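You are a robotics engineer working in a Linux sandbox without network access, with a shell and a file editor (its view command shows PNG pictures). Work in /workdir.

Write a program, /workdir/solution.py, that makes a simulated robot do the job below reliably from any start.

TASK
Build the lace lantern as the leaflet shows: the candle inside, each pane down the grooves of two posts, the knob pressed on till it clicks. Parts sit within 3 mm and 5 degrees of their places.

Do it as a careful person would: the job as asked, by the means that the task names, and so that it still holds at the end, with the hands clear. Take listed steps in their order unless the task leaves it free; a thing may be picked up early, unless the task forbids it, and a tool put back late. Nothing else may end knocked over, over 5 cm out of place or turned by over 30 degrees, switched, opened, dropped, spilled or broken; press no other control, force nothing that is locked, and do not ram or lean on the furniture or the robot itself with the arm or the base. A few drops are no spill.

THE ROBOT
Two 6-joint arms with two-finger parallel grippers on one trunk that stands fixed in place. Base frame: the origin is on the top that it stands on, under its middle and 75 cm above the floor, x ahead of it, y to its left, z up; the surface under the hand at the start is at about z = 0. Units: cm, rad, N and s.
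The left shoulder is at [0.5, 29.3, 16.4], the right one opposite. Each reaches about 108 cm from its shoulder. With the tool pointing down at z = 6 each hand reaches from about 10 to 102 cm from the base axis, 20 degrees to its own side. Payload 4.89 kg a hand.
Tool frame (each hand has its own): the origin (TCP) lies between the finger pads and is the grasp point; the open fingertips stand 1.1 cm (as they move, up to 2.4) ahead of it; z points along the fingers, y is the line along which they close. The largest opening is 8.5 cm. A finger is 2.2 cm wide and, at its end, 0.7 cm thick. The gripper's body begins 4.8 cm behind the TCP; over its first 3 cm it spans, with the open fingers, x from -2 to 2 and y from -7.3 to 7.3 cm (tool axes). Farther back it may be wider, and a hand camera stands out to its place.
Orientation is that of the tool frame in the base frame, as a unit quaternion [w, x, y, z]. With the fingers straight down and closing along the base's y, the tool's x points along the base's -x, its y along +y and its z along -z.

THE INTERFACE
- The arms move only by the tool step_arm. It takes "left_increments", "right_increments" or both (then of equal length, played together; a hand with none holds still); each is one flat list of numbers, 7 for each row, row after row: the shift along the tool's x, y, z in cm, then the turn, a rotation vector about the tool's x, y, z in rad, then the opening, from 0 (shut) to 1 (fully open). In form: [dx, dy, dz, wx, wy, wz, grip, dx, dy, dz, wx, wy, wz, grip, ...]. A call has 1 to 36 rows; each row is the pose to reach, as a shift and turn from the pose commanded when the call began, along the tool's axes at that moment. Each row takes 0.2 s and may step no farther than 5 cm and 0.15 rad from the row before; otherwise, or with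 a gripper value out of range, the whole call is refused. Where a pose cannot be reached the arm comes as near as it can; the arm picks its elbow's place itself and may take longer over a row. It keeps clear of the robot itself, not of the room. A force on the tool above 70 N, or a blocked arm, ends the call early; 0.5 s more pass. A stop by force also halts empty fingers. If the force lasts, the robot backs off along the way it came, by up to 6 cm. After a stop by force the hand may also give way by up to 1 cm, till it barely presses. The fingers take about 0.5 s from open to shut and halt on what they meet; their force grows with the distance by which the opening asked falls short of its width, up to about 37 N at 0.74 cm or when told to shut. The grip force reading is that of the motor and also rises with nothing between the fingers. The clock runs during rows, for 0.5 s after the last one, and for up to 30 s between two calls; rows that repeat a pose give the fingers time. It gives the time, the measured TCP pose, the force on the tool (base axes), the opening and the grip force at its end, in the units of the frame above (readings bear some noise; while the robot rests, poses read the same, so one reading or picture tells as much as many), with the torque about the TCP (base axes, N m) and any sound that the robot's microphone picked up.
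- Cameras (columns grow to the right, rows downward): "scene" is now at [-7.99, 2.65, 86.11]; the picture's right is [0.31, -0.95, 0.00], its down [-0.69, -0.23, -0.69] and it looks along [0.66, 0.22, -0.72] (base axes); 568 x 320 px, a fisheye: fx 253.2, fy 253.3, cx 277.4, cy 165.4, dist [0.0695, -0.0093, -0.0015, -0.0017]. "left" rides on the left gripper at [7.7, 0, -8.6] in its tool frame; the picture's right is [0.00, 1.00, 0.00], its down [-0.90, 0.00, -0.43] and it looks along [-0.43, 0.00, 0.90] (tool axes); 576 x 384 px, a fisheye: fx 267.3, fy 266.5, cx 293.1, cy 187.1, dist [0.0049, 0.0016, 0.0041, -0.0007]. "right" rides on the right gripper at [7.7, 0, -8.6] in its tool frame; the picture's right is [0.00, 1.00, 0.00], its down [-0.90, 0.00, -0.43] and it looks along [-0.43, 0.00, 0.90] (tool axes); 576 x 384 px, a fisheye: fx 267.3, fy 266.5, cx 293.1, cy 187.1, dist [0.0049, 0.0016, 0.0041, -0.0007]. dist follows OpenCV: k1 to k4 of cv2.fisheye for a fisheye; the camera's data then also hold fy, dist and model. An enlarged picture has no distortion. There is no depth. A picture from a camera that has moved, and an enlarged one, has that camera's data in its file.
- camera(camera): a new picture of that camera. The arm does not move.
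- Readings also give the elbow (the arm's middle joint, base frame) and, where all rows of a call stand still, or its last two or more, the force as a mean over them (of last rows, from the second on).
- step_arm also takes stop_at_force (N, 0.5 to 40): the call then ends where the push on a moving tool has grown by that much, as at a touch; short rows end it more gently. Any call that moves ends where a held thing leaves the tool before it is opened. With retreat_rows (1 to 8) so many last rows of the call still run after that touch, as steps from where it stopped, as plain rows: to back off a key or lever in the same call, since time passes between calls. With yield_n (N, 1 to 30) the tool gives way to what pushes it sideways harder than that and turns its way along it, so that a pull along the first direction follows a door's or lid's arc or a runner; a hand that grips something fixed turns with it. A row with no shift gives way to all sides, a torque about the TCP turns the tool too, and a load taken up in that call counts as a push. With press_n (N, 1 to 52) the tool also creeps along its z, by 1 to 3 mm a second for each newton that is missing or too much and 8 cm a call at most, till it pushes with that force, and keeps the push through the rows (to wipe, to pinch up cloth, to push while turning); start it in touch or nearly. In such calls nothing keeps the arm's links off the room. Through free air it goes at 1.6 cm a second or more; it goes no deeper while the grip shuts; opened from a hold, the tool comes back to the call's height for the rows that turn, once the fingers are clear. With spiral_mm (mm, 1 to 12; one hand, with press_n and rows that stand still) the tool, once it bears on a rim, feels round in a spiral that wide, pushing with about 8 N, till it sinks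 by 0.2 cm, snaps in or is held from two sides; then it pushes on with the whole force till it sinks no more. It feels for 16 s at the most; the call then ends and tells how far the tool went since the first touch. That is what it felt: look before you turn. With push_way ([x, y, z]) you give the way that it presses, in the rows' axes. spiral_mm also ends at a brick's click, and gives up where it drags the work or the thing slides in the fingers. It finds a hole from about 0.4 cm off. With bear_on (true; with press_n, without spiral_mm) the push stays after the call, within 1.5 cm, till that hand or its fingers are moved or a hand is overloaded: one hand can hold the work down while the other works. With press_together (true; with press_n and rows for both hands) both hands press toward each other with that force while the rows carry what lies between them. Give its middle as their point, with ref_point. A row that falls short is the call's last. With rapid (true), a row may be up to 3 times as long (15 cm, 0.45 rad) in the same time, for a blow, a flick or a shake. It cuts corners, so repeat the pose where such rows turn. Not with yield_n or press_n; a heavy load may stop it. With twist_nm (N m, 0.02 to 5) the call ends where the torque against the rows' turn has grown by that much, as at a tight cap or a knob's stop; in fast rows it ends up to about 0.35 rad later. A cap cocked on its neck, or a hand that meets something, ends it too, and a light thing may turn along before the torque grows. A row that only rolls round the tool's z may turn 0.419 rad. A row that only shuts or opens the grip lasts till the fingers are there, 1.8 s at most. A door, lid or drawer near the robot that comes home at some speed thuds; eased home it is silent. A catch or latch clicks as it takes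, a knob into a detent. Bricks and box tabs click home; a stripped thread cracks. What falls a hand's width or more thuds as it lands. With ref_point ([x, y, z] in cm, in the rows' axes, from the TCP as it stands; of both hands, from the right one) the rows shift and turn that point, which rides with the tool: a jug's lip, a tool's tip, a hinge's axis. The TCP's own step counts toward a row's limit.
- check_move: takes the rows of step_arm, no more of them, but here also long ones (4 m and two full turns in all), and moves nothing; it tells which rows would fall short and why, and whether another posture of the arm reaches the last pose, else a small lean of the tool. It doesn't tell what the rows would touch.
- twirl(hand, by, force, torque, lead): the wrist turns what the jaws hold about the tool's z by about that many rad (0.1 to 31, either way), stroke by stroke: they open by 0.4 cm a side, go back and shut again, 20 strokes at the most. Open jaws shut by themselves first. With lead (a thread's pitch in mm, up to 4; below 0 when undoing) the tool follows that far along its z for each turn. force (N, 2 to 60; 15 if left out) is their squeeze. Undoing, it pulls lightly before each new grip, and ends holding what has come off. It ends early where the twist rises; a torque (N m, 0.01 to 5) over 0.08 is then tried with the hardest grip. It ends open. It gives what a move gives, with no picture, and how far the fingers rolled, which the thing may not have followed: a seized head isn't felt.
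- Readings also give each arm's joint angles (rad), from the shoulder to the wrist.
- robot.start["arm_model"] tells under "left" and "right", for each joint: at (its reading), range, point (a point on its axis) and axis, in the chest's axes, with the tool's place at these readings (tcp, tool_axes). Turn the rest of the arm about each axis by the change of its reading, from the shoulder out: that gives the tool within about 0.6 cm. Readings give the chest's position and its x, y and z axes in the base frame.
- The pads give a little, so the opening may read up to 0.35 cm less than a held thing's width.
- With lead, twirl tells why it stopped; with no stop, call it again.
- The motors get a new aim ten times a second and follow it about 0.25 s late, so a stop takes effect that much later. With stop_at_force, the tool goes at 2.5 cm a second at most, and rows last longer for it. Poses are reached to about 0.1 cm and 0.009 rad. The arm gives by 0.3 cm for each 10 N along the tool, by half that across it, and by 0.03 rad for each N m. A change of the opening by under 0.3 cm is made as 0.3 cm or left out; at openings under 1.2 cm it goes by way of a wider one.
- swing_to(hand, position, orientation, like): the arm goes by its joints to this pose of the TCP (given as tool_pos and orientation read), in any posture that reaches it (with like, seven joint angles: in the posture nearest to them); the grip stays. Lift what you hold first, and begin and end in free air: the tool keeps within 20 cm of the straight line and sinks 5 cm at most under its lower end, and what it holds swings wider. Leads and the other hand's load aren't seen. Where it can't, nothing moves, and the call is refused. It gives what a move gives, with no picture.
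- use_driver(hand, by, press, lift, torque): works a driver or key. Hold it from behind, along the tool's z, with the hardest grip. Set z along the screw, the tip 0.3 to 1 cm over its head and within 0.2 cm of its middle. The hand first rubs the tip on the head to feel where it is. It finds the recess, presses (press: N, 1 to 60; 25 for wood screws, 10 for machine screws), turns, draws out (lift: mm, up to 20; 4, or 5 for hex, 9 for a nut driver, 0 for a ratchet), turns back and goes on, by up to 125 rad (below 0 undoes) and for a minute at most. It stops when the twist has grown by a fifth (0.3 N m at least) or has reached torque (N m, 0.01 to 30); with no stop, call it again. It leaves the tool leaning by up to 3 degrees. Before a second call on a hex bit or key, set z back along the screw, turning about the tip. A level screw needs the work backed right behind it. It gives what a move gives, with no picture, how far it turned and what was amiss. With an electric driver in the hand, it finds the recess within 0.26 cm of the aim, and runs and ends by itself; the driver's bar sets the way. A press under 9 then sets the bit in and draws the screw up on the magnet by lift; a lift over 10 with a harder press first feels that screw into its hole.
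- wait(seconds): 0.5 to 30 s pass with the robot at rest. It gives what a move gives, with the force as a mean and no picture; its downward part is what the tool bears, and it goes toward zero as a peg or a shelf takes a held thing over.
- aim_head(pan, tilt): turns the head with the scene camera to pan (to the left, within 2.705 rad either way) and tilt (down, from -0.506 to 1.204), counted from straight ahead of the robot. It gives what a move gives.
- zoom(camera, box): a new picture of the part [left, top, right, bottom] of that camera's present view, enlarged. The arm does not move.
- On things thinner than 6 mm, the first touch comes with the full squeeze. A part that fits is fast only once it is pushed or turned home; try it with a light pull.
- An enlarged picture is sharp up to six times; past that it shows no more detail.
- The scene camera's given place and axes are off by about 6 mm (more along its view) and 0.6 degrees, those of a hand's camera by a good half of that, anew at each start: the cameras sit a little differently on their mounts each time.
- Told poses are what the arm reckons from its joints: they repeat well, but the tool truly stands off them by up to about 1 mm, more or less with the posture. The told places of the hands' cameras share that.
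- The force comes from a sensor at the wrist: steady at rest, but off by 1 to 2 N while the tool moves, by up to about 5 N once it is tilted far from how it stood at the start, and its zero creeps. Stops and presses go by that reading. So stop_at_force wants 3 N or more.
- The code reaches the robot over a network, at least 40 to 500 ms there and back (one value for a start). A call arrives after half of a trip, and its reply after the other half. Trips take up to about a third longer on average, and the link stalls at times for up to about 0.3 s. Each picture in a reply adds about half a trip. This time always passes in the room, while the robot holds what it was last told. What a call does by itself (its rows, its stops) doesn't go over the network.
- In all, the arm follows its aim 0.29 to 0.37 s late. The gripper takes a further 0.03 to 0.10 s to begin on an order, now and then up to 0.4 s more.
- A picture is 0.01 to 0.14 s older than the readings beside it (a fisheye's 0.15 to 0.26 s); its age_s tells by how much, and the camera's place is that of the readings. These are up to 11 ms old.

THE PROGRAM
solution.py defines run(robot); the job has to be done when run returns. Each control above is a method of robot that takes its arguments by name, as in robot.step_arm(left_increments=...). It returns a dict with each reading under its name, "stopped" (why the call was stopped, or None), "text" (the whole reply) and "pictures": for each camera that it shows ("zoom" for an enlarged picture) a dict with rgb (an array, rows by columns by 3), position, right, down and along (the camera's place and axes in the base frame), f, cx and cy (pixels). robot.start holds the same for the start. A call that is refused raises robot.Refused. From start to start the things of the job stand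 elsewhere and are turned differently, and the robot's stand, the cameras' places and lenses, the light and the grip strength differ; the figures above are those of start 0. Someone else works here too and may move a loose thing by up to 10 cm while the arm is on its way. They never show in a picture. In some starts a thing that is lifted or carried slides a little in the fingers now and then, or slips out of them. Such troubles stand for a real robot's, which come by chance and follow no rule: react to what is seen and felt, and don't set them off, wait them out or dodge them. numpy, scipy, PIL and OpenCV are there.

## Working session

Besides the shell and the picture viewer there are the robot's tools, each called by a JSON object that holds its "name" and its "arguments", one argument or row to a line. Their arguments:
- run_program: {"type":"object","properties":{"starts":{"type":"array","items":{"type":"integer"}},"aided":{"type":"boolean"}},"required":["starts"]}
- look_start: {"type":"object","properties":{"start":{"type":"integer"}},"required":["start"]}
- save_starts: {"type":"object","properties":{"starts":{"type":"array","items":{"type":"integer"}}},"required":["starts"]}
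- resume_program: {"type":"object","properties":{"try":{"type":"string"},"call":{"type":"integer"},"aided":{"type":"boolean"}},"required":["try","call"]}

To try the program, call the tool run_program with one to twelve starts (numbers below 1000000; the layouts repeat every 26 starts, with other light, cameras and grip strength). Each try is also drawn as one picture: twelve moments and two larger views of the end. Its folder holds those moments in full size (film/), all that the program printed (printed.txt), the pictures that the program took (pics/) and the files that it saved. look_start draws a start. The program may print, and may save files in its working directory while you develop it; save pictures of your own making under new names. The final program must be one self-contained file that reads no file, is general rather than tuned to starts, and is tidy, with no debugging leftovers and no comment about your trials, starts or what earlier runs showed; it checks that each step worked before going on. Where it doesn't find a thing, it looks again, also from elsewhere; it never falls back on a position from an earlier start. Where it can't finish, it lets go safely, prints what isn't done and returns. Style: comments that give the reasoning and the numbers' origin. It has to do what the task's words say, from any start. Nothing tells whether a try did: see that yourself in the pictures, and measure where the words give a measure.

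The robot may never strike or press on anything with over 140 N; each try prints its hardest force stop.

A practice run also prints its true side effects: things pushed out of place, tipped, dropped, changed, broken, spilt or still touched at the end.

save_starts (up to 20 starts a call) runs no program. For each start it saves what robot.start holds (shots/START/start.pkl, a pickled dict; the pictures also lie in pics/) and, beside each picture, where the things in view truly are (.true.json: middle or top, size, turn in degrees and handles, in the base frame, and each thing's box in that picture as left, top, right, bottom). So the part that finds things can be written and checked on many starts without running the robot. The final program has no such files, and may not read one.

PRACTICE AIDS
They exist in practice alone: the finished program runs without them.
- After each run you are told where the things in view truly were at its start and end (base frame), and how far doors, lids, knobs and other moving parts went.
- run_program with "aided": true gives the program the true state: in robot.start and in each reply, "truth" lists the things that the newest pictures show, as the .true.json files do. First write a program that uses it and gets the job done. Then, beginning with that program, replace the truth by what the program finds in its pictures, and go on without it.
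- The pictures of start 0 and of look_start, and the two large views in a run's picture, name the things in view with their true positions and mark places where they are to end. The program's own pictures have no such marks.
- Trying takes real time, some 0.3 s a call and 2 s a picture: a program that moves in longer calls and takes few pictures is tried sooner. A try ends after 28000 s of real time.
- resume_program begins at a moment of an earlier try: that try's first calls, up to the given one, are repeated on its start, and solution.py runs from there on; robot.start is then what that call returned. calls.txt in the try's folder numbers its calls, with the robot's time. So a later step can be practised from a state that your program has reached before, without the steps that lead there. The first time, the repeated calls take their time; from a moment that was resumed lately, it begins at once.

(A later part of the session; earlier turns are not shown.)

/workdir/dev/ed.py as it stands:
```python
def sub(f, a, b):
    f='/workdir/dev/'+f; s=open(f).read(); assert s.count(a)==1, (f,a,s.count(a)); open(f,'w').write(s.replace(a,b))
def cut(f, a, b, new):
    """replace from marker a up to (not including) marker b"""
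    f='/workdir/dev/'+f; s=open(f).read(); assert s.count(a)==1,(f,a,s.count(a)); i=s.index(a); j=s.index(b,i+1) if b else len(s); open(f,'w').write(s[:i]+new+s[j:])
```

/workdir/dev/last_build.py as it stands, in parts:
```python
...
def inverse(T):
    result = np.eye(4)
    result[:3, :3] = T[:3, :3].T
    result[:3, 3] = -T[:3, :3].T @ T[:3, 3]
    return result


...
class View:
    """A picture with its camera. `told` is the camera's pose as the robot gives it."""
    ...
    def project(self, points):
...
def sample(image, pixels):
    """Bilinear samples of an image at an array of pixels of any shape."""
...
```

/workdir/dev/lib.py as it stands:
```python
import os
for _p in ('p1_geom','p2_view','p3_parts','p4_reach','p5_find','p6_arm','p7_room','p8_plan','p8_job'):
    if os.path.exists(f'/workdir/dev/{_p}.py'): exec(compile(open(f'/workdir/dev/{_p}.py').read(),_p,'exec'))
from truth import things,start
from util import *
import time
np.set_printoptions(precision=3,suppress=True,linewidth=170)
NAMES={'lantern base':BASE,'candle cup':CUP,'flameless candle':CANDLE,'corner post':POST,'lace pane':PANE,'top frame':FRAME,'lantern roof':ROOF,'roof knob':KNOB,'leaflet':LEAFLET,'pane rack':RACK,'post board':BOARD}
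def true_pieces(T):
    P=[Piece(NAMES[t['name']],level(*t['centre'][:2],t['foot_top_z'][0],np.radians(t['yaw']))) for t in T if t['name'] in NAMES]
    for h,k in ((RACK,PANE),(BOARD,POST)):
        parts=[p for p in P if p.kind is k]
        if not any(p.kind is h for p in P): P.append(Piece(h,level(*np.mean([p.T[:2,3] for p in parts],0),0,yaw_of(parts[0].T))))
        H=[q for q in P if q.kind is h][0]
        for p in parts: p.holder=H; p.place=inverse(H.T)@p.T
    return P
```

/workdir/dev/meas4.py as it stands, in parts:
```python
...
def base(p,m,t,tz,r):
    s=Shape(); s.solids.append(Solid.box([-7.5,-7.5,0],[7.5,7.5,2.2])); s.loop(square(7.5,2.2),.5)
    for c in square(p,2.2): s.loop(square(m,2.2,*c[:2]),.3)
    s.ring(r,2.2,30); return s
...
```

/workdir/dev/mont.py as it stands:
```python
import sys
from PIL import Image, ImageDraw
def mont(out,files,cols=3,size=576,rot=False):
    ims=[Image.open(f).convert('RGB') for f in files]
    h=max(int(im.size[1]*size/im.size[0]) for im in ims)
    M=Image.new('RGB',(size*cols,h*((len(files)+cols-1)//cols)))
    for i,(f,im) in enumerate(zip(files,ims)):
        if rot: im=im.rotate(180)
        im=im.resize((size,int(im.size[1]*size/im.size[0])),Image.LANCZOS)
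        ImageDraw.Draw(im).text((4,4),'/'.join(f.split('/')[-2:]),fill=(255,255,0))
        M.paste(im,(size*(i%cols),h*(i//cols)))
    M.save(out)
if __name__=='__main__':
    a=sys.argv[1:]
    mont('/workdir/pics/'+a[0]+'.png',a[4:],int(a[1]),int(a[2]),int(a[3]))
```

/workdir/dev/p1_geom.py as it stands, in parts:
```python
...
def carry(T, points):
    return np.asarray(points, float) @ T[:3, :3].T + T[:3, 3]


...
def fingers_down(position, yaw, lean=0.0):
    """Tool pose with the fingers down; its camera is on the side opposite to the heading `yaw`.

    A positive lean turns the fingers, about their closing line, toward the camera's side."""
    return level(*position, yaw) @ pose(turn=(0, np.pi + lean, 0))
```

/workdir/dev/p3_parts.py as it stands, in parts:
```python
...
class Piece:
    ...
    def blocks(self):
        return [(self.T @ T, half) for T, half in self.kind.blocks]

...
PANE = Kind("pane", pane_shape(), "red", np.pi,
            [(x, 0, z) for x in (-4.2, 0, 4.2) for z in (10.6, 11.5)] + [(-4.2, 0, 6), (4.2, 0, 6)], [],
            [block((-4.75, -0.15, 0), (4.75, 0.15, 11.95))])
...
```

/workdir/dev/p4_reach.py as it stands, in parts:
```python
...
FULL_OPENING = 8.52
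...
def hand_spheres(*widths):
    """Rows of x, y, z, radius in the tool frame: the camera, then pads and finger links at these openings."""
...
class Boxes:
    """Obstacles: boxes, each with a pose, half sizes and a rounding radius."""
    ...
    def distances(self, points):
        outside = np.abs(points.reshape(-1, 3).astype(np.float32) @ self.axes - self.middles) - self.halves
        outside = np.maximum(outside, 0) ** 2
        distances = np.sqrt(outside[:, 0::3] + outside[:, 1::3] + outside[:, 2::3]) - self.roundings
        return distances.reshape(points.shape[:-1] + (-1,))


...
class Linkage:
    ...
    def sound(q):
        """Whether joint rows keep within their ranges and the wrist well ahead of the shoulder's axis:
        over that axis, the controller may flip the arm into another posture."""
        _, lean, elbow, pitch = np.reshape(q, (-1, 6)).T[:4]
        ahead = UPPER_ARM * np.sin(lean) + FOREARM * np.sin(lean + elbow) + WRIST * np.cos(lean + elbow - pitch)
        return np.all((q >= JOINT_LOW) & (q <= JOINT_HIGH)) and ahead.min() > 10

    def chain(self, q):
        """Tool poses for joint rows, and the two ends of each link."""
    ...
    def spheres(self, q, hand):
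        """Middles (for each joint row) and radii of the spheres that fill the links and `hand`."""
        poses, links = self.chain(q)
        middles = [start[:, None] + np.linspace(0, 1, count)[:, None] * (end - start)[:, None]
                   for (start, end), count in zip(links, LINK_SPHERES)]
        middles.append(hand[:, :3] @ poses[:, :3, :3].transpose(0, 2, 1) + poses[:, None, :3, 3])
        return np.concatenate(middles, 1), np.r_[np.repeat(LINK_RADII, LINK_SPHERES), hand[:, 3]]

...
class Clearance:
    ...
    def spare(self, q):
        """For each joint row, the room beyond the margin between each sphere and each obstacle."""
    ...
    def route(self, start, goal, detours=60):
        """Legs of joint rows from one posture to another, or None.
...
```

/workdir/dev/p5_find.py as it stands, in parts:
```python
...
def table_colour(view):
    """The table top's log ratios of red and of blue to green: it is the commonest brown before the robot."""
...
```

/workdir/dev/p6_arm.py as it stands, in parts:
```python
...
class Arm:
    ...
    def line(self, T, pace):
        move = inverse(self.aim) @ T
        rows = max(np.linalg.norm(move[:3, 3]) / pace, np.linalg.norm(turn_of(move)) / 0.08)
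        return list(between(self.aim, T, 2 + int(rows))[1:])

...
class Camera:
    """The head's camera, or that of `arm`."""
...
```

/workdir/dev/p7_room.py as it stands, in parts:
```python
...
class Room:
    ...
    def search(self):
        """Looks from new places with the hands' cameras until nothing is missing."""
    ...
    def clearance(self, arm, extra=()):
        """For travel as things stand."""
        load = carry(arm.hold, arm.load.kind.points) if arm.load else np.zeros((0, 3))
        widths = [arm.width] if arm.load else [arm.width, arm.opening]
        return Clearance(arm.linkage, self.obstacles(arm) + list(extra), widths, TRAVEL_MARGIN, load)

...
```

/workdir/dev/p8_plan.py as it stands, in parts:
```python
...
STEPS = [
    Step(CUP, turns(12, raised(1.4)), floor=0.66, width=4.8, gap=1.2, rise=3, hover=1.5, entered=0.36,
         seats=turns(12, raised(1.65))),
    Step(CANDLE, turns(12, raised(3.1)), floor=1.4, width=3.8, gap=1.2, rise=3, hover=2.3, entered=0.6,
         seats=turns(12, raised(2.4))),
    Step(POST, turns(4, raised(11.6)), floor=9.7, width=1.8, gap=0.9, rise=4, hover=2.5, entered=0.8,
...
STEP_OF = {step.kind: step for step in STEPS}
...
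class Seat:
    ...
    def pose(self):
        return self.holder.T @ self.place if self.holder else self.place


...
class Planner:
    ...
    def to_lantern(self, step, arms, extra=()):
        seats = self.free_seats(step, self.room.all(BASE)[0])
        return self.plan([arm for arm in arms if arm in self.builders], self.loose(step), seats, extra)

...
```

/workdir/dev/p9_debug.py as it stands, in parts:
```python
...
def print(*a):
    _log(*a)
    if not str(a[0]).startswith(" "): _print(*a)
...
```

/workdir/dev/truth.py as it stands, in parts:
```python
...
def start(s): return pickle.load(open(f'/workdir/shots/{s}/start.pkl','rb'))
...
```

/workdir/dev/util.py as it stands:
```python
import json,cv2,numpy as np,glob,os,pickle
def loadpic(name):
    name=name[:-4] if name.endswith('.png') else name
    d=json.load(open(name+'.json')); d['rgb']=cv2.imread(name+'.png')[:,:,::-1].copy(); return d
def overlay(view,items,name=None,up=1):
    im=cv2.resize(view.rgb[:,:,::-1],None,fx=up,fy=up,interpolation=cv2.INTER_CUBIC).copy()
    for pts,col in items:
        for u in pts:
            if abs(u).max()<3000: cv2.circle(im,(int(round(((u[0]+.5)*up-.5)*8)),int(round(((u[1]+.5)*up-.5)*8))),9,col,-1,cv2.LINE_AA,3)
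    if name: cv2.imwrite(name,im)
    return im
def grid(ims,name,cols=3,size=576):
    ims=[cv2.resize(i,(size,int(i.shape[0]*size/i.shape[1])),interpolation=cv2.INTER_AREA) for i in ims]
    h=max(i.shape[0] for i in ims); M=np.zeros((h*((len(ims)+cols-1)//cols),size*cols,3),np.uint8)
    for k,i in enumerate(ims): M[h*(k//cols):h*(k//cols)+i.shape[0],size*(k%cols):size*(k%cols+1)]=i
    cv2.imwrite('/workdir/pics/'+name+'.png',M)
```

View /workdir/pics/m1.png

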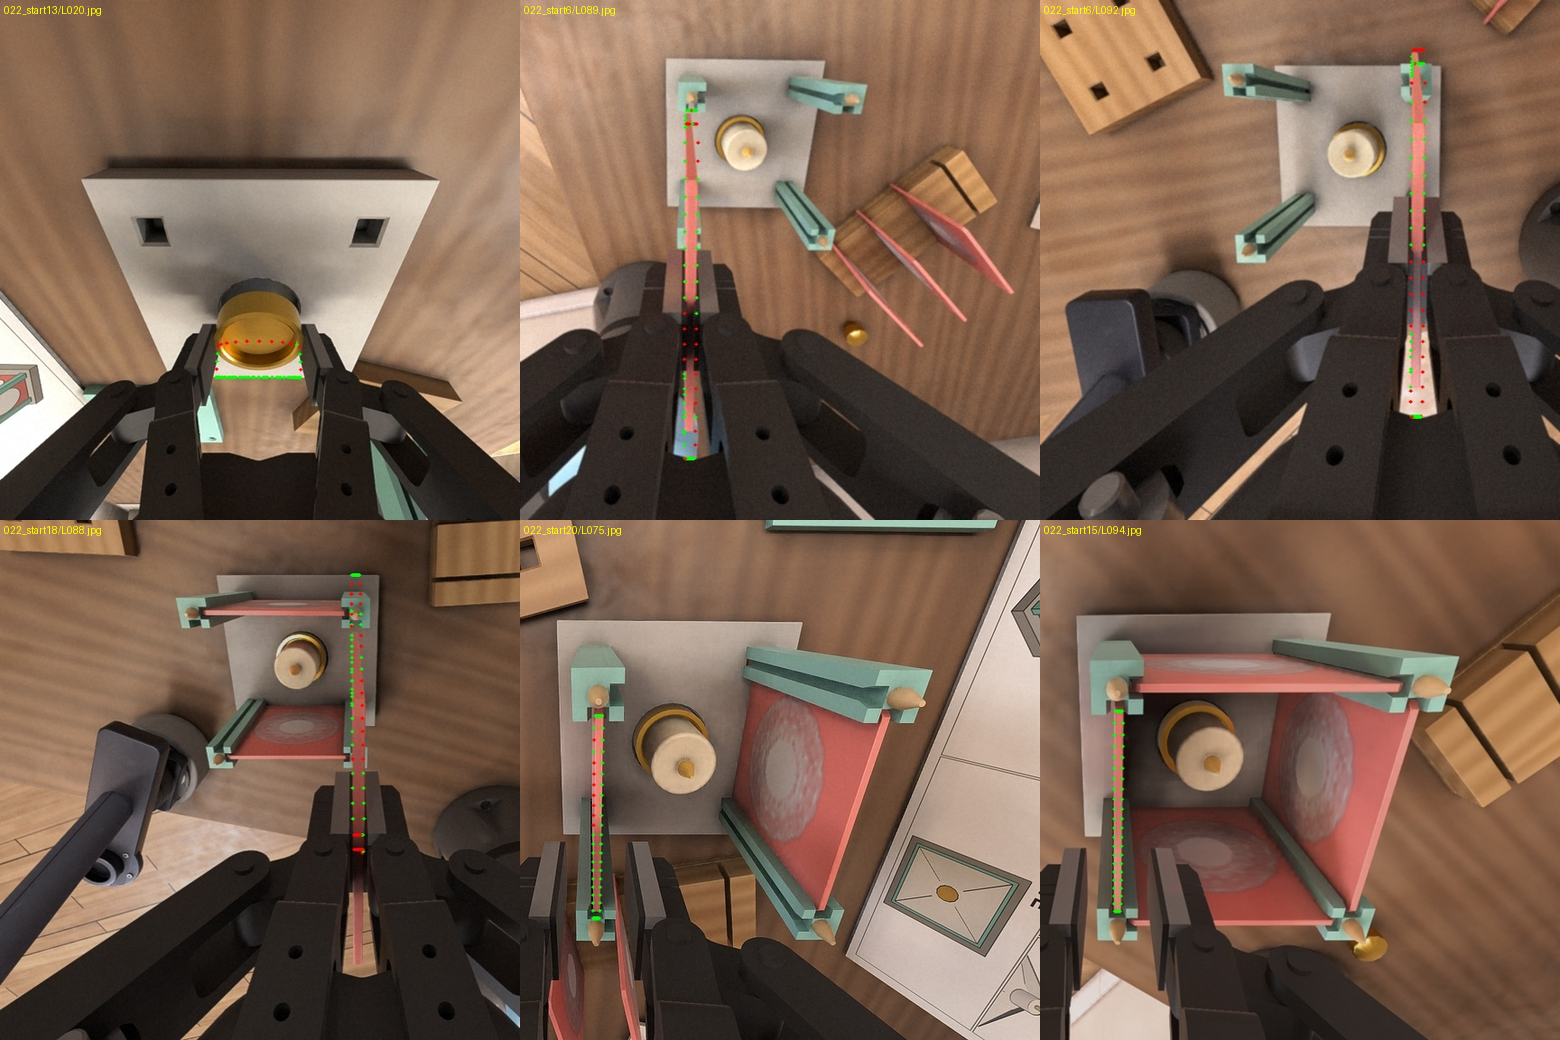

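```bash
cd /workdir/runs; ls 022_start6/pics | sed -n '1,6p;140,160p' | tr '\n' ' '; cat 022_start6/pics/073_zoom.json 2>/dev/null | head -c 600; echo; head -c 900 022_start6/calls.txt; grep -h "low_up.*panex1" 022*/log.txt | awk '$1>0{print $7}' | sort -n | tr '\n' ' '
```

```text
000_left.json 000_left.png 000_right.json 000_right.png 000_scene.json 000_scene.png 233_zoom.png 243_zoom.json 243_zoom.png 245_zoom.json 245_zoom.png 250_zoom.json 250_zoom.png 254_zoom.json 254_zoom.png 257_zoom.json 257_zoom.png 265_zoom.json 265_zoom.png 268_zoom.json 268_zoom.png 270_zoom.json 270_zoom.png 274_zoom.json 274_zoom.png 278_zoom.json 278_zoom.png 
1 0.1 s zoom
2 0.3 s zoom
3 0.4 s zoom
4 0.5 s zoom
5 0.6 s zoom
6 0.7 s zoom
7 2.0 s aim_head
8 2.0 s camera
9 2.4 s zoom
10 2.7 s zoom
11 2.9 s zoom
12 3.2 s zoom
13 3.9 s zoom
14 4.5 s zoom
15 4.7 s zoom
16 4.9 s zoom
17 5.1 s zoom
18 5.7 s check_move
19 8.3 s step_arm
20 8.3 s camera
21 8.7 s zoom
22 9.0 s zoom
23 9.2 s zoom
24 9.4 s zoom
25 10.0 s check_move
26 15.1 s step_arm
27 15.1 s camera
28 15.5 s zoom
29 15.8 s zoom
30 16.1 s zoom
31 19.4 s check_move
32 21.1 s step_arm
33 21.1 s check_move
34 24.0 s step_arm
35 24.1 s zoom
36 24.4 s check_move
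37 25.9 s step_arm
38 26.0 s zoom
39 27.1 s step_arm
40 29.0 s step_arm
41 30.7 s step_arm
42 32.4 s step_arm
43 32.4 s check_move
44 34.3 s step_arm
45 34.4 s zoom
46 36.3 s step_arm
47 36.4 s zoom
48 37.7 s step_arm
49 40.1 s step_arm
50 41.1 s step_arm
51 42.8 s step_arm
52 42.9 s zoom
53 44.2 s check_move
54 51.1 s step_arm
55 51.10.36 0.38 0.39 0.39 0.39 0.40 0.40 0.41 0.42 0.43 0.43 0.45 0.48 0.49 0.50 0.51 0.51 0.51 0.51 0.51 0.52 0.53 0.53 0.53 0.53 0.54 0.55 0.56 0.57 0.57 0.58 0.58 0.59 0.59 0.59 0.59 0.59 0.60 0.60 0.60 0.60 0.61 0.61 0.61 0.61 0.61 0.61 0.62 0.62 0.62 0.62 0.62 0.63 0.63 0.63 0.63 0.63 0.64 0.64 0.64 0.64 0.64 0.64 0.64 0.64 0.65 0.65 0.65 0.65 0.65 0.66 0.66 0.66 0.66 0.66 0.66 0.66 0.66 0.67 0.67 0.67 0.67 0.68 0.68 0.68 0.68 0.68 0.69 0.69 0.69 0.70 0.70 0.70 0.70 0.70 0.70 0.70 0.71 0.71 0.71 0.71 0.71 0.72 0.72 0.72 0.73 0.73 0.73 0.73 0.74 0.75 0.75 0.76 0.76 0.77 0.77 0.77 0.78 0.78 0.78 0.79 0.79 0.79 0.79 0.79 0.80 0.81 0.82 0.83 
```

```bash
cd /workdir/dev; cat > t_pane0.py <<'EOF'
from lib import *
import re,pickle
data=[]
for d in sorted(glob.glob('/workdir/runs/022_start*')):
    L=open(d+'/log.txt').read().split('\n'); mounts={}
    for l in L:
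        m=re.search(r'mount (\w+) \[(.*?)\] \[(.*?)\]',l)
        if m: mounts[m[1]]=pose(np.array(m[2].split(),float),np.array(m[3].split(),float)/1000)
    for i,l in enumerate(L):
        m=re.search(r'deliver pane (\w+) to base.*yaw (\S+) tilt (\S+)\]',l)
        if not m or float(m[3])>1 or 'STATE' in L[i-1]: continue
        arm=m[1]; w=View(loadpic(f'{d}/pics/000_{arm}'))
        S=pickle.load(open(f'/workdir/shots/0/start.pkl','rb'))
        nxt=[x for x in L[i+1:i+12] if 'panex1' in x and 'low_up' in x]
        pr=[x for x in L[i+1:i+8] if 'touched' in x]
        for x in nxt[:1]:
            c=int(x.split()[1][1:]); pic=loadpic(f'{d}/pics/{c:03d}_zoom')
            R=fingers_down((0,0,0),np.radians(float(m[2]))+np.pi)
            # the start tool orientation is straight down, heading 0
            v=View(pic,mounts[arm]); T=R.copy(); T[:3,3]=v.told[:3,3]-R[:3,:3]@(7.7,0,-8.6)
            head=Camera.__new__(Camera); v.table=table_colour(w)
            data.append(dict(name=f'{d[-2:]}c{c}',pic=pic,mount=mounts[arm],T=T,table=v.table,proud=float(pr[0].split()[5]) if pr else np.nan))
pickle.dump(data,open('panes.pkl','wb'))
g=STEP_OF[PANE].grasps[0]; hold=inverse(g.T)
strips=[]
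for r in data:
    v=View(r['pic'],r['mount']); P=r['T']@hold
    phi=np.radians(np.linspace(-75,5,700)); lat=np.linspace(-0.035,0.035,36)
    eye=carry(inverse(r['T']),v.eye)
    # rays hit the plane y=0 at about the rim's range
    rng=13
    pts=np.stack([eye[0]+rng*np.sin(phi)[:,None]+0*lat,0*phi[:,None]+rng*lat,eye[2]+rng*np.cos(phi)[:,None]+0*lat],-1)
    im=sample(v.rgb.astype(np.float32),v.project(carry(r['T'],pts))).clip(0,255).astype(np.uint8)[::-1,:,::-1].copy()
    im=np.pad(im,((30,0),(0,4),(0,0)))
    for x,z in ((4.75,.35),(4.75,11.6),(4.4,11.95),(-4.4,11.95),(-4.75,.35),(-4.75,11.6)):
        c=carry(hold,(x,0,z))-eye; a=np.degrees(np.arctan2(c[0],c[2])); row=int(30+(5-a)/80*699)
        if carry(hold,(x,0,z))[0]>0 or z>11.9 : cv2.line(im,(0,row),(6,row),(0,255,0),1)
    cv2.putText(im,r['name'][:2],(0,10),0,0.35,(255,255,255)); cv2.putText(im,f"{r['proud']:.2f}",(0,24),0,0.35,(255,255,255))
    strips.append(im)
cv2.imwrite('/workdir/pics/m1.png',np.hstack(strips)); print(len(data))
EOF
python3 t_pane0.py
```

```text
Traceback (most recent call last):
  File "/workdir/dev/t_pane0.py", line 17, in <module>
    c=int(x.split()[1][1:]); pic=loadpic(f'{d}/pics/{c:03d}_zoom')
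                                 ~~~~~~~^^^^^^^^^^^^^^^^^^^^^^^^^^
  File "/workdir/dev/util.py", line 4, in loadpic
    d=json.load(open(name+'.json')); d['rgb']=cv2.imread(name+'.png')[:,:,::-1].copy(); return d
                ~~~~^^^^^^^^^^^^^^
FileNotFoundError: [Errno 2] No such file or directory: '/workdir/runs/022_start14/pics/162_zoom.json'
```

View /workdir/pics/m1.png

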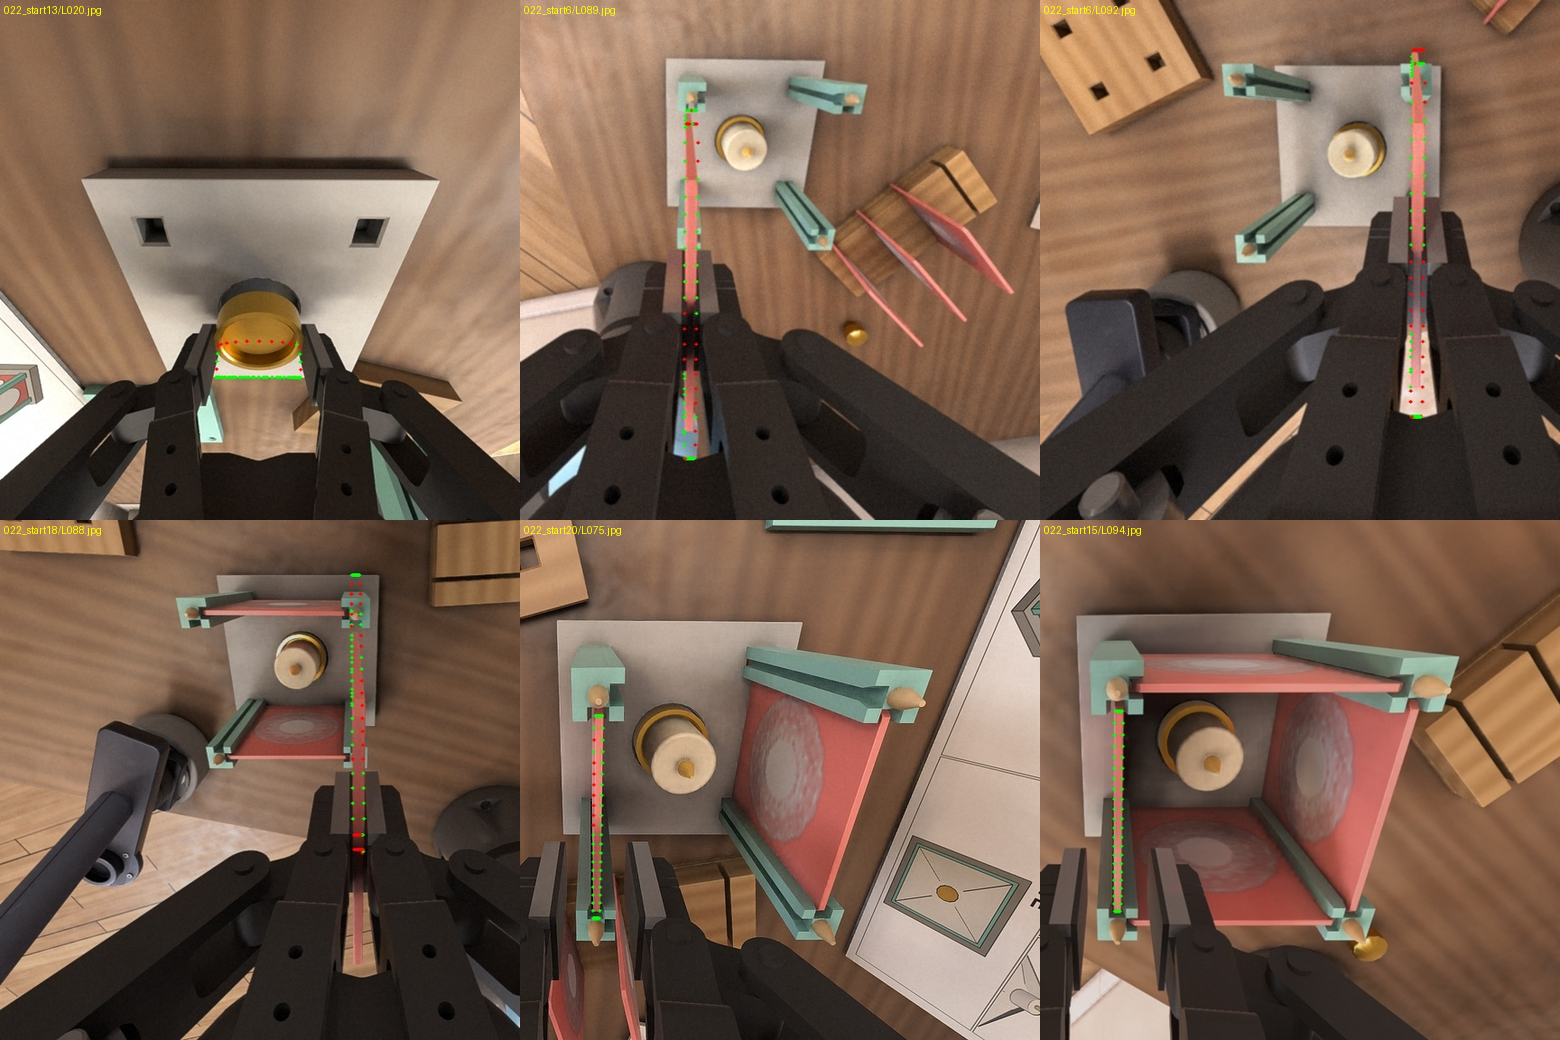

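```bash
cd /workdir/dev; python3 - <<'EOF'
from ed import *
sub('t_pane0.py',"pic=loadpic(f'{d}/pics/{c:03d}_zoom')","k=int(x.split()[3][1:]); pic=loadpic(sorted(f for f in glob.glob(d+'/pics/*.png') if '/000_' not in f)[k-1])")
EOF
ls ../runs/022_start14/pics/*.png | wc -l; grep END ../runs/022_start14/log.txt; python3 t_pane0.py
```

```text
88
 476.5 c300 END real 340 cpu 36 pics 85
34
```

View /workdir/pics/m1.png

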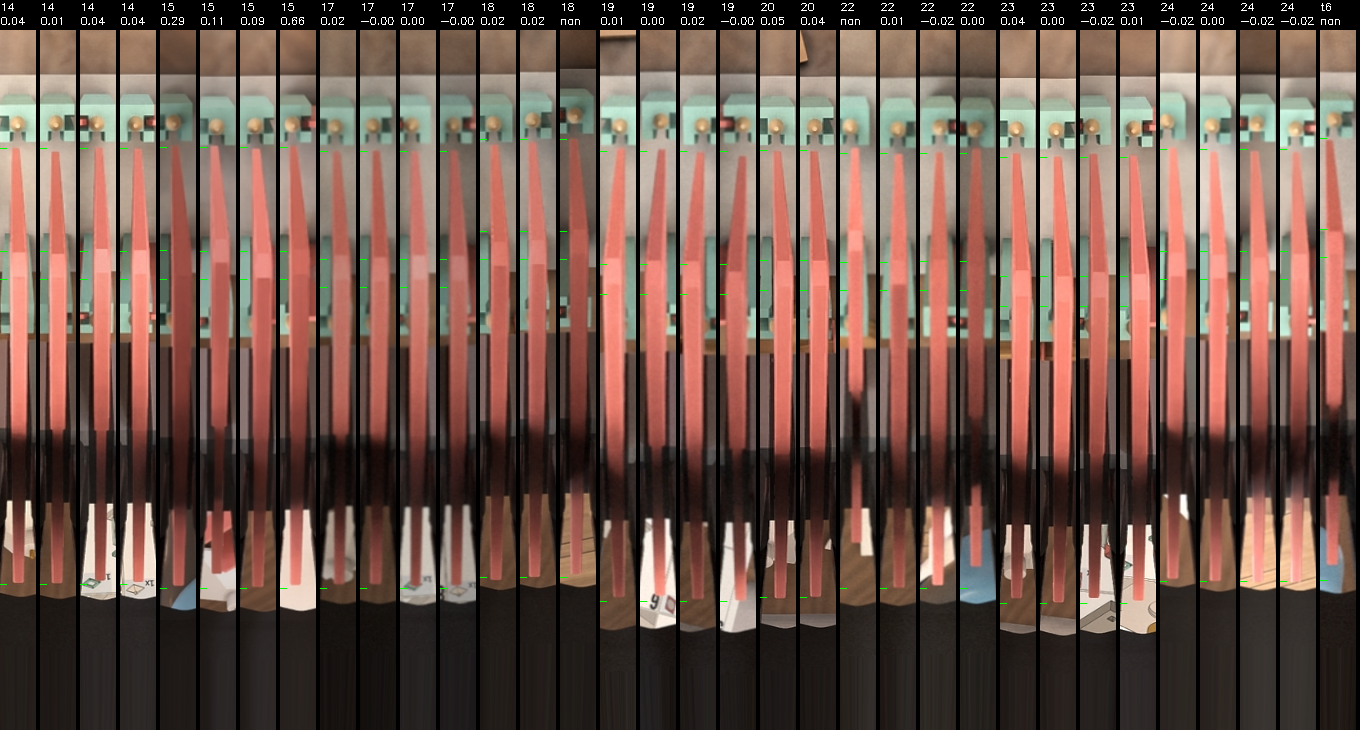

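```bash
cd /workdir/runs; grep -A32 -m1 "fetch pane" 022_start19/log.txt | cut -c1-150 | tail -32; echo; grep -B3 "roof doesn't" 022_start22/log.txt | cut -c1-150; echo; grep -B8 -m1 "make way" 022_start21/log.txt | cut -c1-150; grep -B4 "knob needs" 022_start19/log.txt | cut -c1-150
```

```text
 214.3 c168   anding#64 p53 pane rackx5 fit 0.52 col 0.72 d [ 0.9  -0.36 -0.03] [  0.   0. -14.] -> [22.03 -29.41 -0.03 yaw 130.8 tilt 0.0]
 216.6 c171   stored#65 p54 panex1 fit 0.69 col 0.89 d [-0.   -0.09  0.04] [-6. -1.  1.] -> [27.19 -25.00 0.62 yaw 130.8 tilt 0.2]
 223.6 c175 deliver pane right to base width 0.29 [27.02 -1.46 12.68 yaw 129.8 tilt 0.0]
 226.5 c178   low_up#66 p55 panex1 fit 0.61 col 0.89 d [-0.    0.04 -0.  ] [ 3.  2. 10.] -> [26.99 -1.31 18.89 yaw 129.3 tilt 0.3]
 226.5 c178   low_up#67 p55 basex7 fit 0.70 col 0.78 d [-0.01 -0.01  0.  ] [0. 0. 0.] -> [23.03 -4.80 0.00 yaw 39.8 tilt 0.0]
 228.9 c180   low_up#68 p56 panex1 fit 0.61 col 0.89 d [0.03 0.   0.01] [-1.  0.  0.] -> [27.07 -1.45 15.85 yaw 129.7 tilt 0.1]
 228.9 c180   low_up#69 p56 basex7 fit 0.72 col 0.78 d [-0.01  0.01  0.  ] [ 0.  0. -0.] -> [23.01 -4.80 0.00 yaw 39.8 tilt 0.0]
 241.7 c184    touched pane proud 0.01 aside (0, 0) force [ 0.  -0.5  1.1]
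 244.8 c187   locate#70 p57 basex8 fit 0.62 col 0.69 d [0.02 0.   0.  ] [ 0.  0. -0.] -> [23.02 -4.79 0.00 yaw 39.8 tilt 0.0]
 244.8 c187   low_up#71 p57 panex1 fit 0.78 col 0.83 d [0.02 0.02 0.04] [-3.  7.  7.] -> [27.00 -1.45 2.24 yaw 130.2 tilt 0.4]
 244.8 c187    confirm pane fit 0.78 off [0.02 0.02 0.04] turn 0.011
 244.8 c187 STATE pane
 244.8 c187 fetch pane right [23.74 -28.01 11.07 yaw 130.6 tilt 0.2]
 248.0 c190   anding#72 p58 pane rackx4 fit 0.14 col 0.20 d [ 0.1   1.64 -0.03] [ 0.  0. 42.] -> [20.72 -30.41 -0.03 yaw 133.2 tilt 0.0]
 248.0 c191   anding#73 p59 pane rackx4 fit 0.34 col 0.63 d [ 0.08 -8.69 -0.05] [ 0.  0. -7.] -> [27.00 -24.40 -0.08 yaw 132.8 tilt 0.0]
 248.0 c191 scan right missing ['pane rack']
 248.0 c193   anding#74 p61 pane rackx4 fit 0.25 col 0.44 d [-0.87  0.43 -0.13] [ 0.  0. 73.] -> [30.44 -23.77 -0.13 yaw -135.8 tilt 0.0]
 248.0 c194   anding#75 p62 pane rackx4 fit 0.19 col 0.21 d [1.32 0.24 0.04] [ 0.  0. 99.] -> [35.96 -30.06 0.04 yaw 40.0 tilt 0.0]
 248.0 c194 scan scene missing ['pane rack']
 248.0 c196   anding#76 p64 pane rackx4 fit 0.28 col 0.60 d [0.21 0.27 0.04] [   0.    0. -149.] -> [26.59 -21.33 0.04 yaw -134.8 tilt 0.0]
 248.0 c197   anding#77 p65 pane rackx4 fit 0.27 col 0.58 d [-1.43  0.68  0.  ] [   0.    0. -331.] -> [32.22 -26.44 0.00 yaw 42.9 tilt 0.0]
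 248.0 c198   anding#78 p66 pane rackx4 fit 0.56 col 0.67 d [-1.77  3.97  0.07] [ 0.  0. 20.] -> [27.44 -25.61 0.07 yaw -49.5 tilt 0.0]
 248.0 c198 Trying again: the pane rack isn't where it was.
 248.0 c198 STATE pane
 248.0 c198 fetch pane right [32.67 -21.18 11.08 yaw 130.5 tilt 0.3]
 254.9 c201   anding#79 p67 pane rackx4 fit 0.49 col 0.64 d [-0.88  0.42 -0.01] [  0.   0. -10.] -> [27.19 -24.67 -0.01 yaw -50.1 tilt 0.0]
 257.3 c204   stored#80 p68 panex1 fit 0.67 col 0.89 d [-0.02  0.01  0.09] [3. 1. 2.] -> [25.41 -26.19 0.67 yaw -50.1 tilt 2.9]
 264.4 c208 deliver pane right to base width 0.29 [26.35 -8.78 12.68 yaw -140.2 tilt 0.0]
 269.0 c211   low_up#81 p69 panex1 fit 0.64 col 0.78 d [-0.05 -0.03  0.08] [ 5. -3.  1.] -> [26.43 -8.74 18.82 yaw 39.7 tilt 0.2]
 269.0 c211   low_up#82 p69 basex8 fit 0.71 col 0.78 d [-0.12 -0.09  0.  ] [0. 0. 6.] -> [22.99 -4.94 0.00 yaw 40.1 tilt 0.0]
 271.4 c213   low_up#83 p70 panex1 fit 0.69 col 0.78 d [-0.    0.01 -0.01] [-2.  5.  1.] -> [26.35 -8.92 15.89 yaw 40.2 tilt 0.4]
 271.4 c213   low_up#84 p70 basex8 fit 0.69 col 0.74 d [-0.03  0.08  0.  ] [ 0.  0. -4.] -> [22.92 -4.90 0.00 yaw 39.9 tilt 0.0]

 513.7 c305   low_up#113 p96 basex12 fit 0.57 col 0.14 d [-0.05  0.09  0.  ] [ 0.  0. -7.] -> [21.01 -21.66 0.00 yaw 39.6 tilt 0.0]
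 518.7 c307    touched roof proud 0.84 aside (0, 0) force [-0.2 -1.3  1.3]
 520.5 c309   low_up#114 p97 roofx1 fit 0.34 col 0.79 d [ 0.17 -0.01 -0.45] [-7. 89. -8.] -> [20.53 -21.18 16.83 yaw 40.4 tilt 4.9]
 520.5 c309 Trying again: the roof doesn't show in the hand.
 520.5 c309 STATE roof
 520.5 c309 deliver roof left to base width 2.55 [20.29 -20.92 21.50 yaw 128.8 tilt 34.2]
 523.4 c312   low_up#115 p98 roofx1 fit 0.35 col 0.75 d [ 0.14  0.03 -0.45] [-6. 91. -6.] -> [20.58 -21.04 19.79 yaw 39.7 tilt 5.5]
 523.4 c312 Trying again: the roof doesn't show in the hand.
 523.4 c312 STATE roof
 523.4 c312 deliver roof left to base width 2.55 [20.29 -20.92 21.50 yaw 128.8 tilt 34.2]
 526.2 c315   low_up#116 p99 roofx1 fit 0.35 col 0.75 d [ 0.15  0.03 -0.45] [-6. 91. -6.] -> [20.58 -21.06 19.82 yaw 39.7 tilt 5.5]
 526.2 c315 Trying again: the roof doesn't show in the hand.

 209.0 c144   low_up#61 p58 postx1 fit 0.66 col 0.80 d [ 0.   -0.02  0.01] [ 1. -1. -4.] -> [14.78 -13.92 3.13 yaw 48.0 tilt 0.1]
 209.0 c144   low_up#62 p58 basex5 fit 0.66 col 0.88 d [-0.02 -0.03  0.  ] [ 0.  0. -1.] -> [14.49 -6.62 0.00 yaw 47.7 tilt 0.0]
 214.9 c146    touched post proud 0.06 aside (0, 0) force [-0.1  0.5  1.4]
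 218.8 c149   locate#63 p59 basex6 fit 0.64 col 0.72 d [0.01 0.01 0.  ] [0. 0. 1.] -> [14.49 -6.60 0.00 yaw 47.8 tilt 0.0]
 218.8 c149   low_up#64 p59 postx1 fit 0.65 col 0.80 d [0.   0.   0.05] [-2.  2. -7.] -> [14.84 -13.96 0.75 yaw 47.4 tilt 0.2]
 218.8 c149    confirm post fit 0.65 off [0.   0.   0.05] turn 0.007
 218.8 c149 STATE post
 218.8 c149 fetch post right [17.07 18.82 12.84 yaw -93.4 tilt 0.0]
 218.8 c149 Trying again: the left arm can't make way.
 454.1 c363    confirm roof fit 0.74 off [0.   0.02 0.06] turn 0.006
 454.1 c363 STATE knob
 454.1 c363 fetch knob left [7.18 -5.52 2.94 yaw 90.0 tilt 28.6]
 472.3 c370   anding#145 p129 knobx1 fit 0.54 col 0.83 d [-0.06  0.16 -0.03] [0. 0. 0.] -> [7.13 -4.84 -0.03 yaw 0.0 tilt 0.0]
 472.3 c370 Trying again: the knob needs another plan.
```

```bash
cd /workdir/runs; grep "rackx5" 022_start19/log.txt | cut -c1-150;  grep -A8 -m1 "deliver roof" 022_start22/log.txt | cut -c1-150; python3 ../dev/mont.py m1 3 520 0 022_start19/L064.jpg 022_start19/L072.jpg 022_start19/L079.jpg 022_start22/L110.jpg 022_start22/L112.jpg 022_start22/L114.jpg
```

```text
   2.3 c12   anding#6 p11 pane rackx5 fit 0.56 col 0.80 d [0.07 4.57 0.13] [   0.    0. -103.] -> [22.36 -30.32 0.13 yaw 131.6 tilt 0.0]
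 214.3 c168   anding#64 p53 pane rackx5 fit 0.52 col 0.72 d [ 0.9  -0.36 -0.03] [  0.   0. -14.] -> [22.03 -29.41 -0.03 yaw 130.8 tilt 0.0]
 505.8 c300 deliver roof left to base width 2.55 [20.68 -21.10 21.20 yaw 129.8 tilt 28.6]
 510.5 c303   low_up#110 p95 roofx1 fit 0.36 col 0.81 d [0.23 0.06 0.3 ] [ -2.  96. -11.] -> [20.87 -21.35 19.04 yaw 40.6 tilt 5.5]
 510.5 c303   low_up#111 p95 basex12 fit 0.44 col 0.09 d [-0.06  0.04  0.  ] [0. 0. 4.] -> [21.11 -21.70 0.00 yaw 40.0 tilt 0.0]
 513.7 c305   low_up#112 p96 roofx1 fit 0.35 col 0.74 d [0.02 0.04 0.  ] [-5.  1.  0.] -> [21.06 -21.72 16.50 yaw 40.3 tilt 0.2]
 513.7 c305   low_up#113 p96 basex12 fit 0.57 col 0.14 d [-0.05  0.09  0.  ] [ 0.  0. -7.] -> [21.01 -21.66 0.00 yaw 39.6 tilt 0.0]
 518.7 c307    touched roof proud 0.84 aside (0, 0) force [-0.2 -1.3  1.3]
 520.5 c309   low_up#114 p97 roofx1 fit 0.34 col 0.79 d [ 0.17 -0.01 -0.45] [-7. 89. -8.] -> [20.53 -21.18 16.83 yaw 40.4 tilt 4.9]
 520.5 c309 Trying again: the roof doesn't show in the hand.
 520.5 c309 STATE roof
```

View /workdir/pics/m1.png

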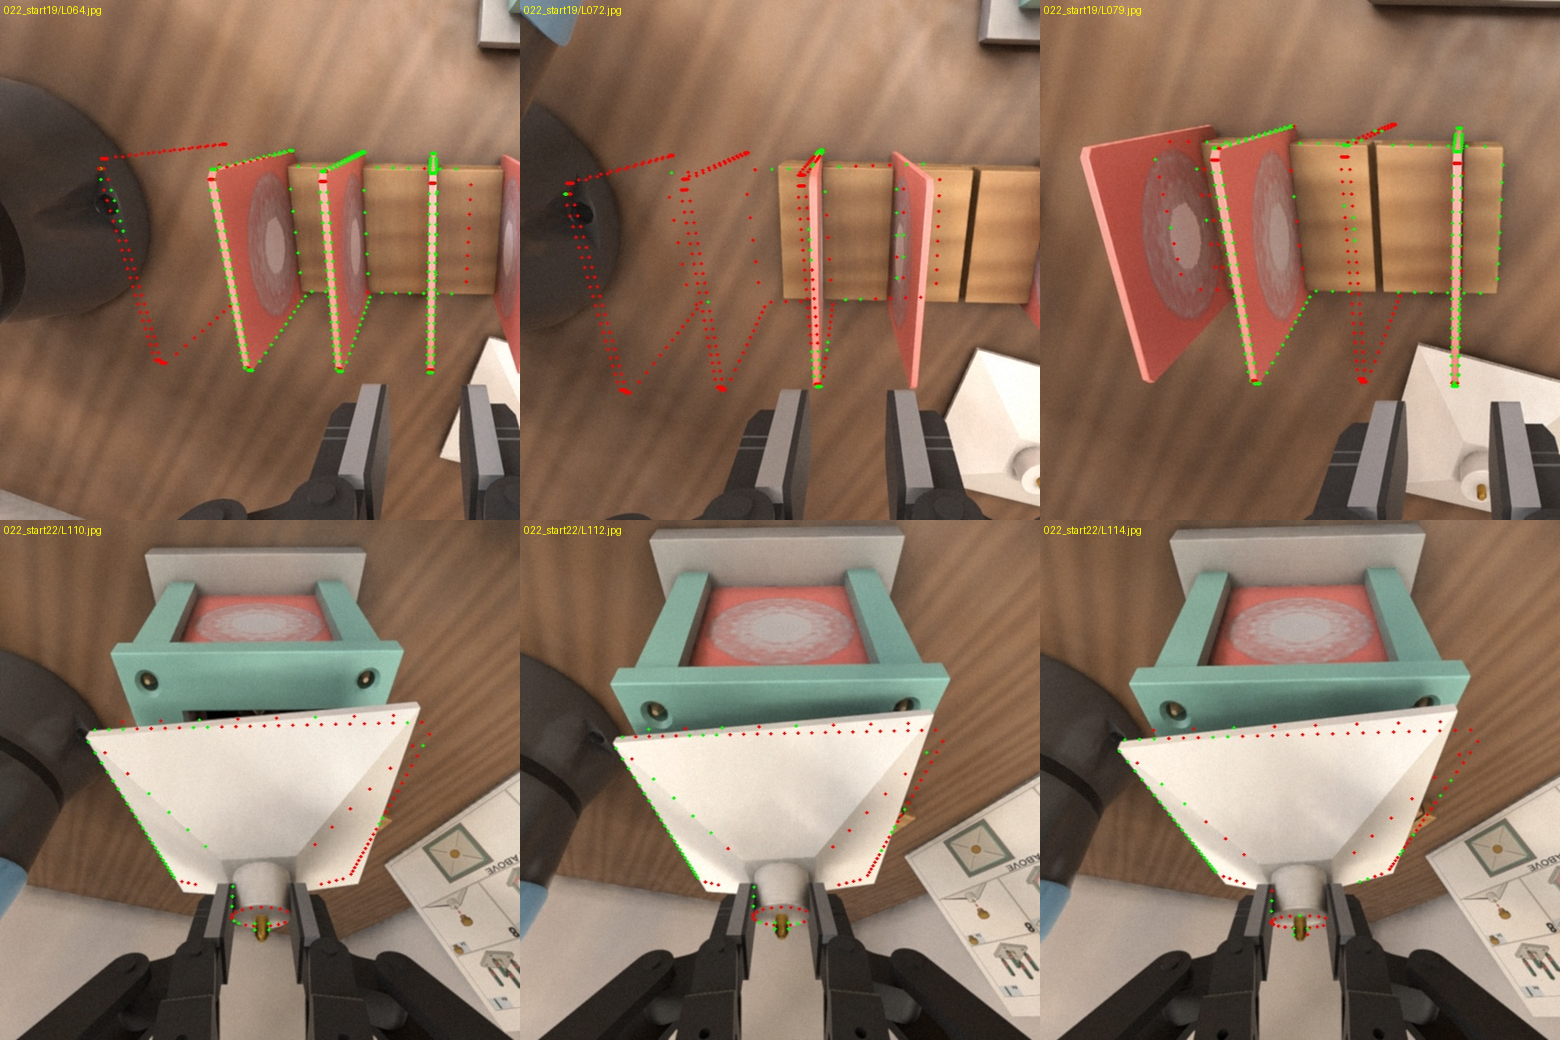

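```bash
cd /workdir/dev; cat > st.py <<'EOF'
from lib import *
import pickle
class U(pickle.Unpickler):
    def persistent_load(self,p):
        if p[0]=='kind': return next(k for k in globals().values() if isinstance(k,Kind) and k.name==p[1])
        if p[0]=='step': return next(k for k in STEPS if k.kind.name==p[1])
        return None if p[0] in('robot','img') else globals()[p[1]]
def state(run,call): return U(open(f'/workdir/runs/{run}/state_{call}.pkl','rb')).load()
EOF
cat > t_x.py <<'EOF'
from st import *
J=state('022_start21',149); R=J.room; P=J.planner; P.setbacks=0
L,Rt=R.arms; print(L.q,L.T[:3,3],Rt.q,Rt.T[:3,3],[a.name for a in P.builders])
print('left plan',P.to_lantern(STEPS[2],[L]))
plan=P.to_lantern(STEPS[2],[Rt]); path=plan.path
arm=L
middles, radii = arm.partner.linkage.spheres(path[::1 + len(path) // 150], hand_spheres(FULL_OPENING))
gap=lambda q:(Boxes(arm.linkage.blocks(q)).distances(middles).min(axis=(0, 2)) - radii).min()
parked=R.clearance(arm); print('gap',gap(arm.q),parked.spare(arm.q).min())
options=[]
for heading, lean, bend in itertools.product(np.arange(-1.6, 2.85, 0.2), (-0.75, -0.45, -0.1, 0.25), (1.2, 1.5, 1.8)):
    for roll in (arm.q[5], 0.0):
        q = np.array([heading, lean, bend - lean, bend, np.pi / 2, roll])
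        if arm.linkage.chain(q)[0][0, 2, 3] > 29 and arm.linkage.sound(q) and parked.spare(q).min() > 0:
            options.append((4 * max(9 - gap(q), 0) + np.abs(q - arm.q) @ (3, 2, 2, 0, 0, 0.5), gap(q), q)); break
for c,g,q in sorted(options,key=lambda o:o[0])[:40:3]: print(round(c,1),round(g,1),q,R.clearance(arm).route(arm.q,q,20) is not None)
for h in np.arange(-1.6,2.85,0.2):
    q=np.array([h,-0.1,1.6,1.5,1.57,0]); s=parked.spare(q); i=np.unravel_index(s.argmin(),s.shape); print(round(h,1),round(float(s.min()),1),i[1:],round(gap(q),1),end=' | ')
EOF
python3 t_x.py
```

```text
[1.176 0.195 1.728 1.923 1.574 1.998] [ 14.88 -13.89  20.34] [ 0.396 -0.099  1.6    1.501  1.566  0.757] [ 42.19 -12.2   37.23] ['left', 'right']
left plan <lib.Plan object at 0x7f84f58a1940>
gap -8.503758716583253 1.1562848567962645
3.3 12.8 [ 1.8   -0.45   1.65   1.2    1.571  1.998] False
3.9 15.6 [ 2.2   -0.1    1.6    1.5    1.571  1.998] False
4.1 12.7 [2.2   0.25  1.25  1.5   1.571 1.998] False
4.5 15.7 [ 2.2   -0.1    1.3    1.2    1.571  1.998] False
4.7 12.7 [2.2   0.25  0.95  1.2   1.571 1.998] False
4.8 13.7 [ 2.    -0.75   1.95   1.2    1.571  1.998] False
5.1 15.7 [ 2.6   -0.1    1.6    1.5    1.571  1.998] False
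5.4 15.0 [ 2.2   -0.75   1.95   1.2    1.571  1.998] False
5.7 15.7 [ 2.6   -0.1    1.3    1.2    1.571  1.998] False
5.9 15.7 [2.6   0.25  0.95  1.2   1.571 1.998] False
6.3 15.7 [ 2.8   -0.1    1.3    1.2    1.571  1.998] False
6.6 15.7 [ 2.8   -0.45   1.95   1.5    1.571  1.998] False
8.8 11.6 [-1.4    0.25   1.25   1.5    1.571  1.998] False
9.4 11.6 [-1.4    0.25   0.95   1.2    1.571  1.998] False
-1.6 8.9 (np.int64(0), np.int64(0)) 9.6 | -1.4 8.9 (np.int64(0), np.int64(0)) 7.2 | -1.2 8.9 (np.int64(0), np.int64(0)) 4.3 | -1.0 6.5 (np.int64(3), np.int64(20)) 1.9 | -0.8 4.0 (np.int64(3), np.int64(20)) 0.5 | -0.6 2.0 (np.int64(3), np.int64(20)) 0.6 | -0.4 1.4 (np.int64(3), np.int64(20)) 0.6 | -0.2 2.5 (np.int64(3), np.int64(20)) -0.1 | -0.0 4.8 (np.int64(3), np.int64(20)) 1.1 | 0.2 7.6 (np.int64(3), np.int64(20)) 3.4 | 0.4 8.7 (np.int64(46), np.int64(47)) 6.4 | 0.6 3.5 (np.int64(46), np.int64(48)) -0.7 | 0.8 2.8 (np.int64(36), np.int64(48)) -6.3 | 1.0 7.7 (np.int64(54), np.int64(48)) -8.1 | 1.2 3.2 (np.int64(46), np.int64(5)) -7.0 | 1.4 -4.8 (np.int64(46), np.int64(6)) -4.3 | 1.6 -10.3 (np.int64(35), np.int64(6)) 0.0 | 1.8 -6.2 (np.int64(54), np.int64(6)) 5.7 | 2.0 -1.4 (np.int64(25), np.int64(6)) 12.2 | 2.2 2.3 (np.int64(25), np.int64(6)) 15.6 | 2.4 8.3 (np.int64(25), np.int64(6)) 15.7 | 2.6 8.9 (np.int64(0), np.int64(0)) 15.7 | 2.8 8.9 (np.int64(0), np.int64(0)) 15.7 | 
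```

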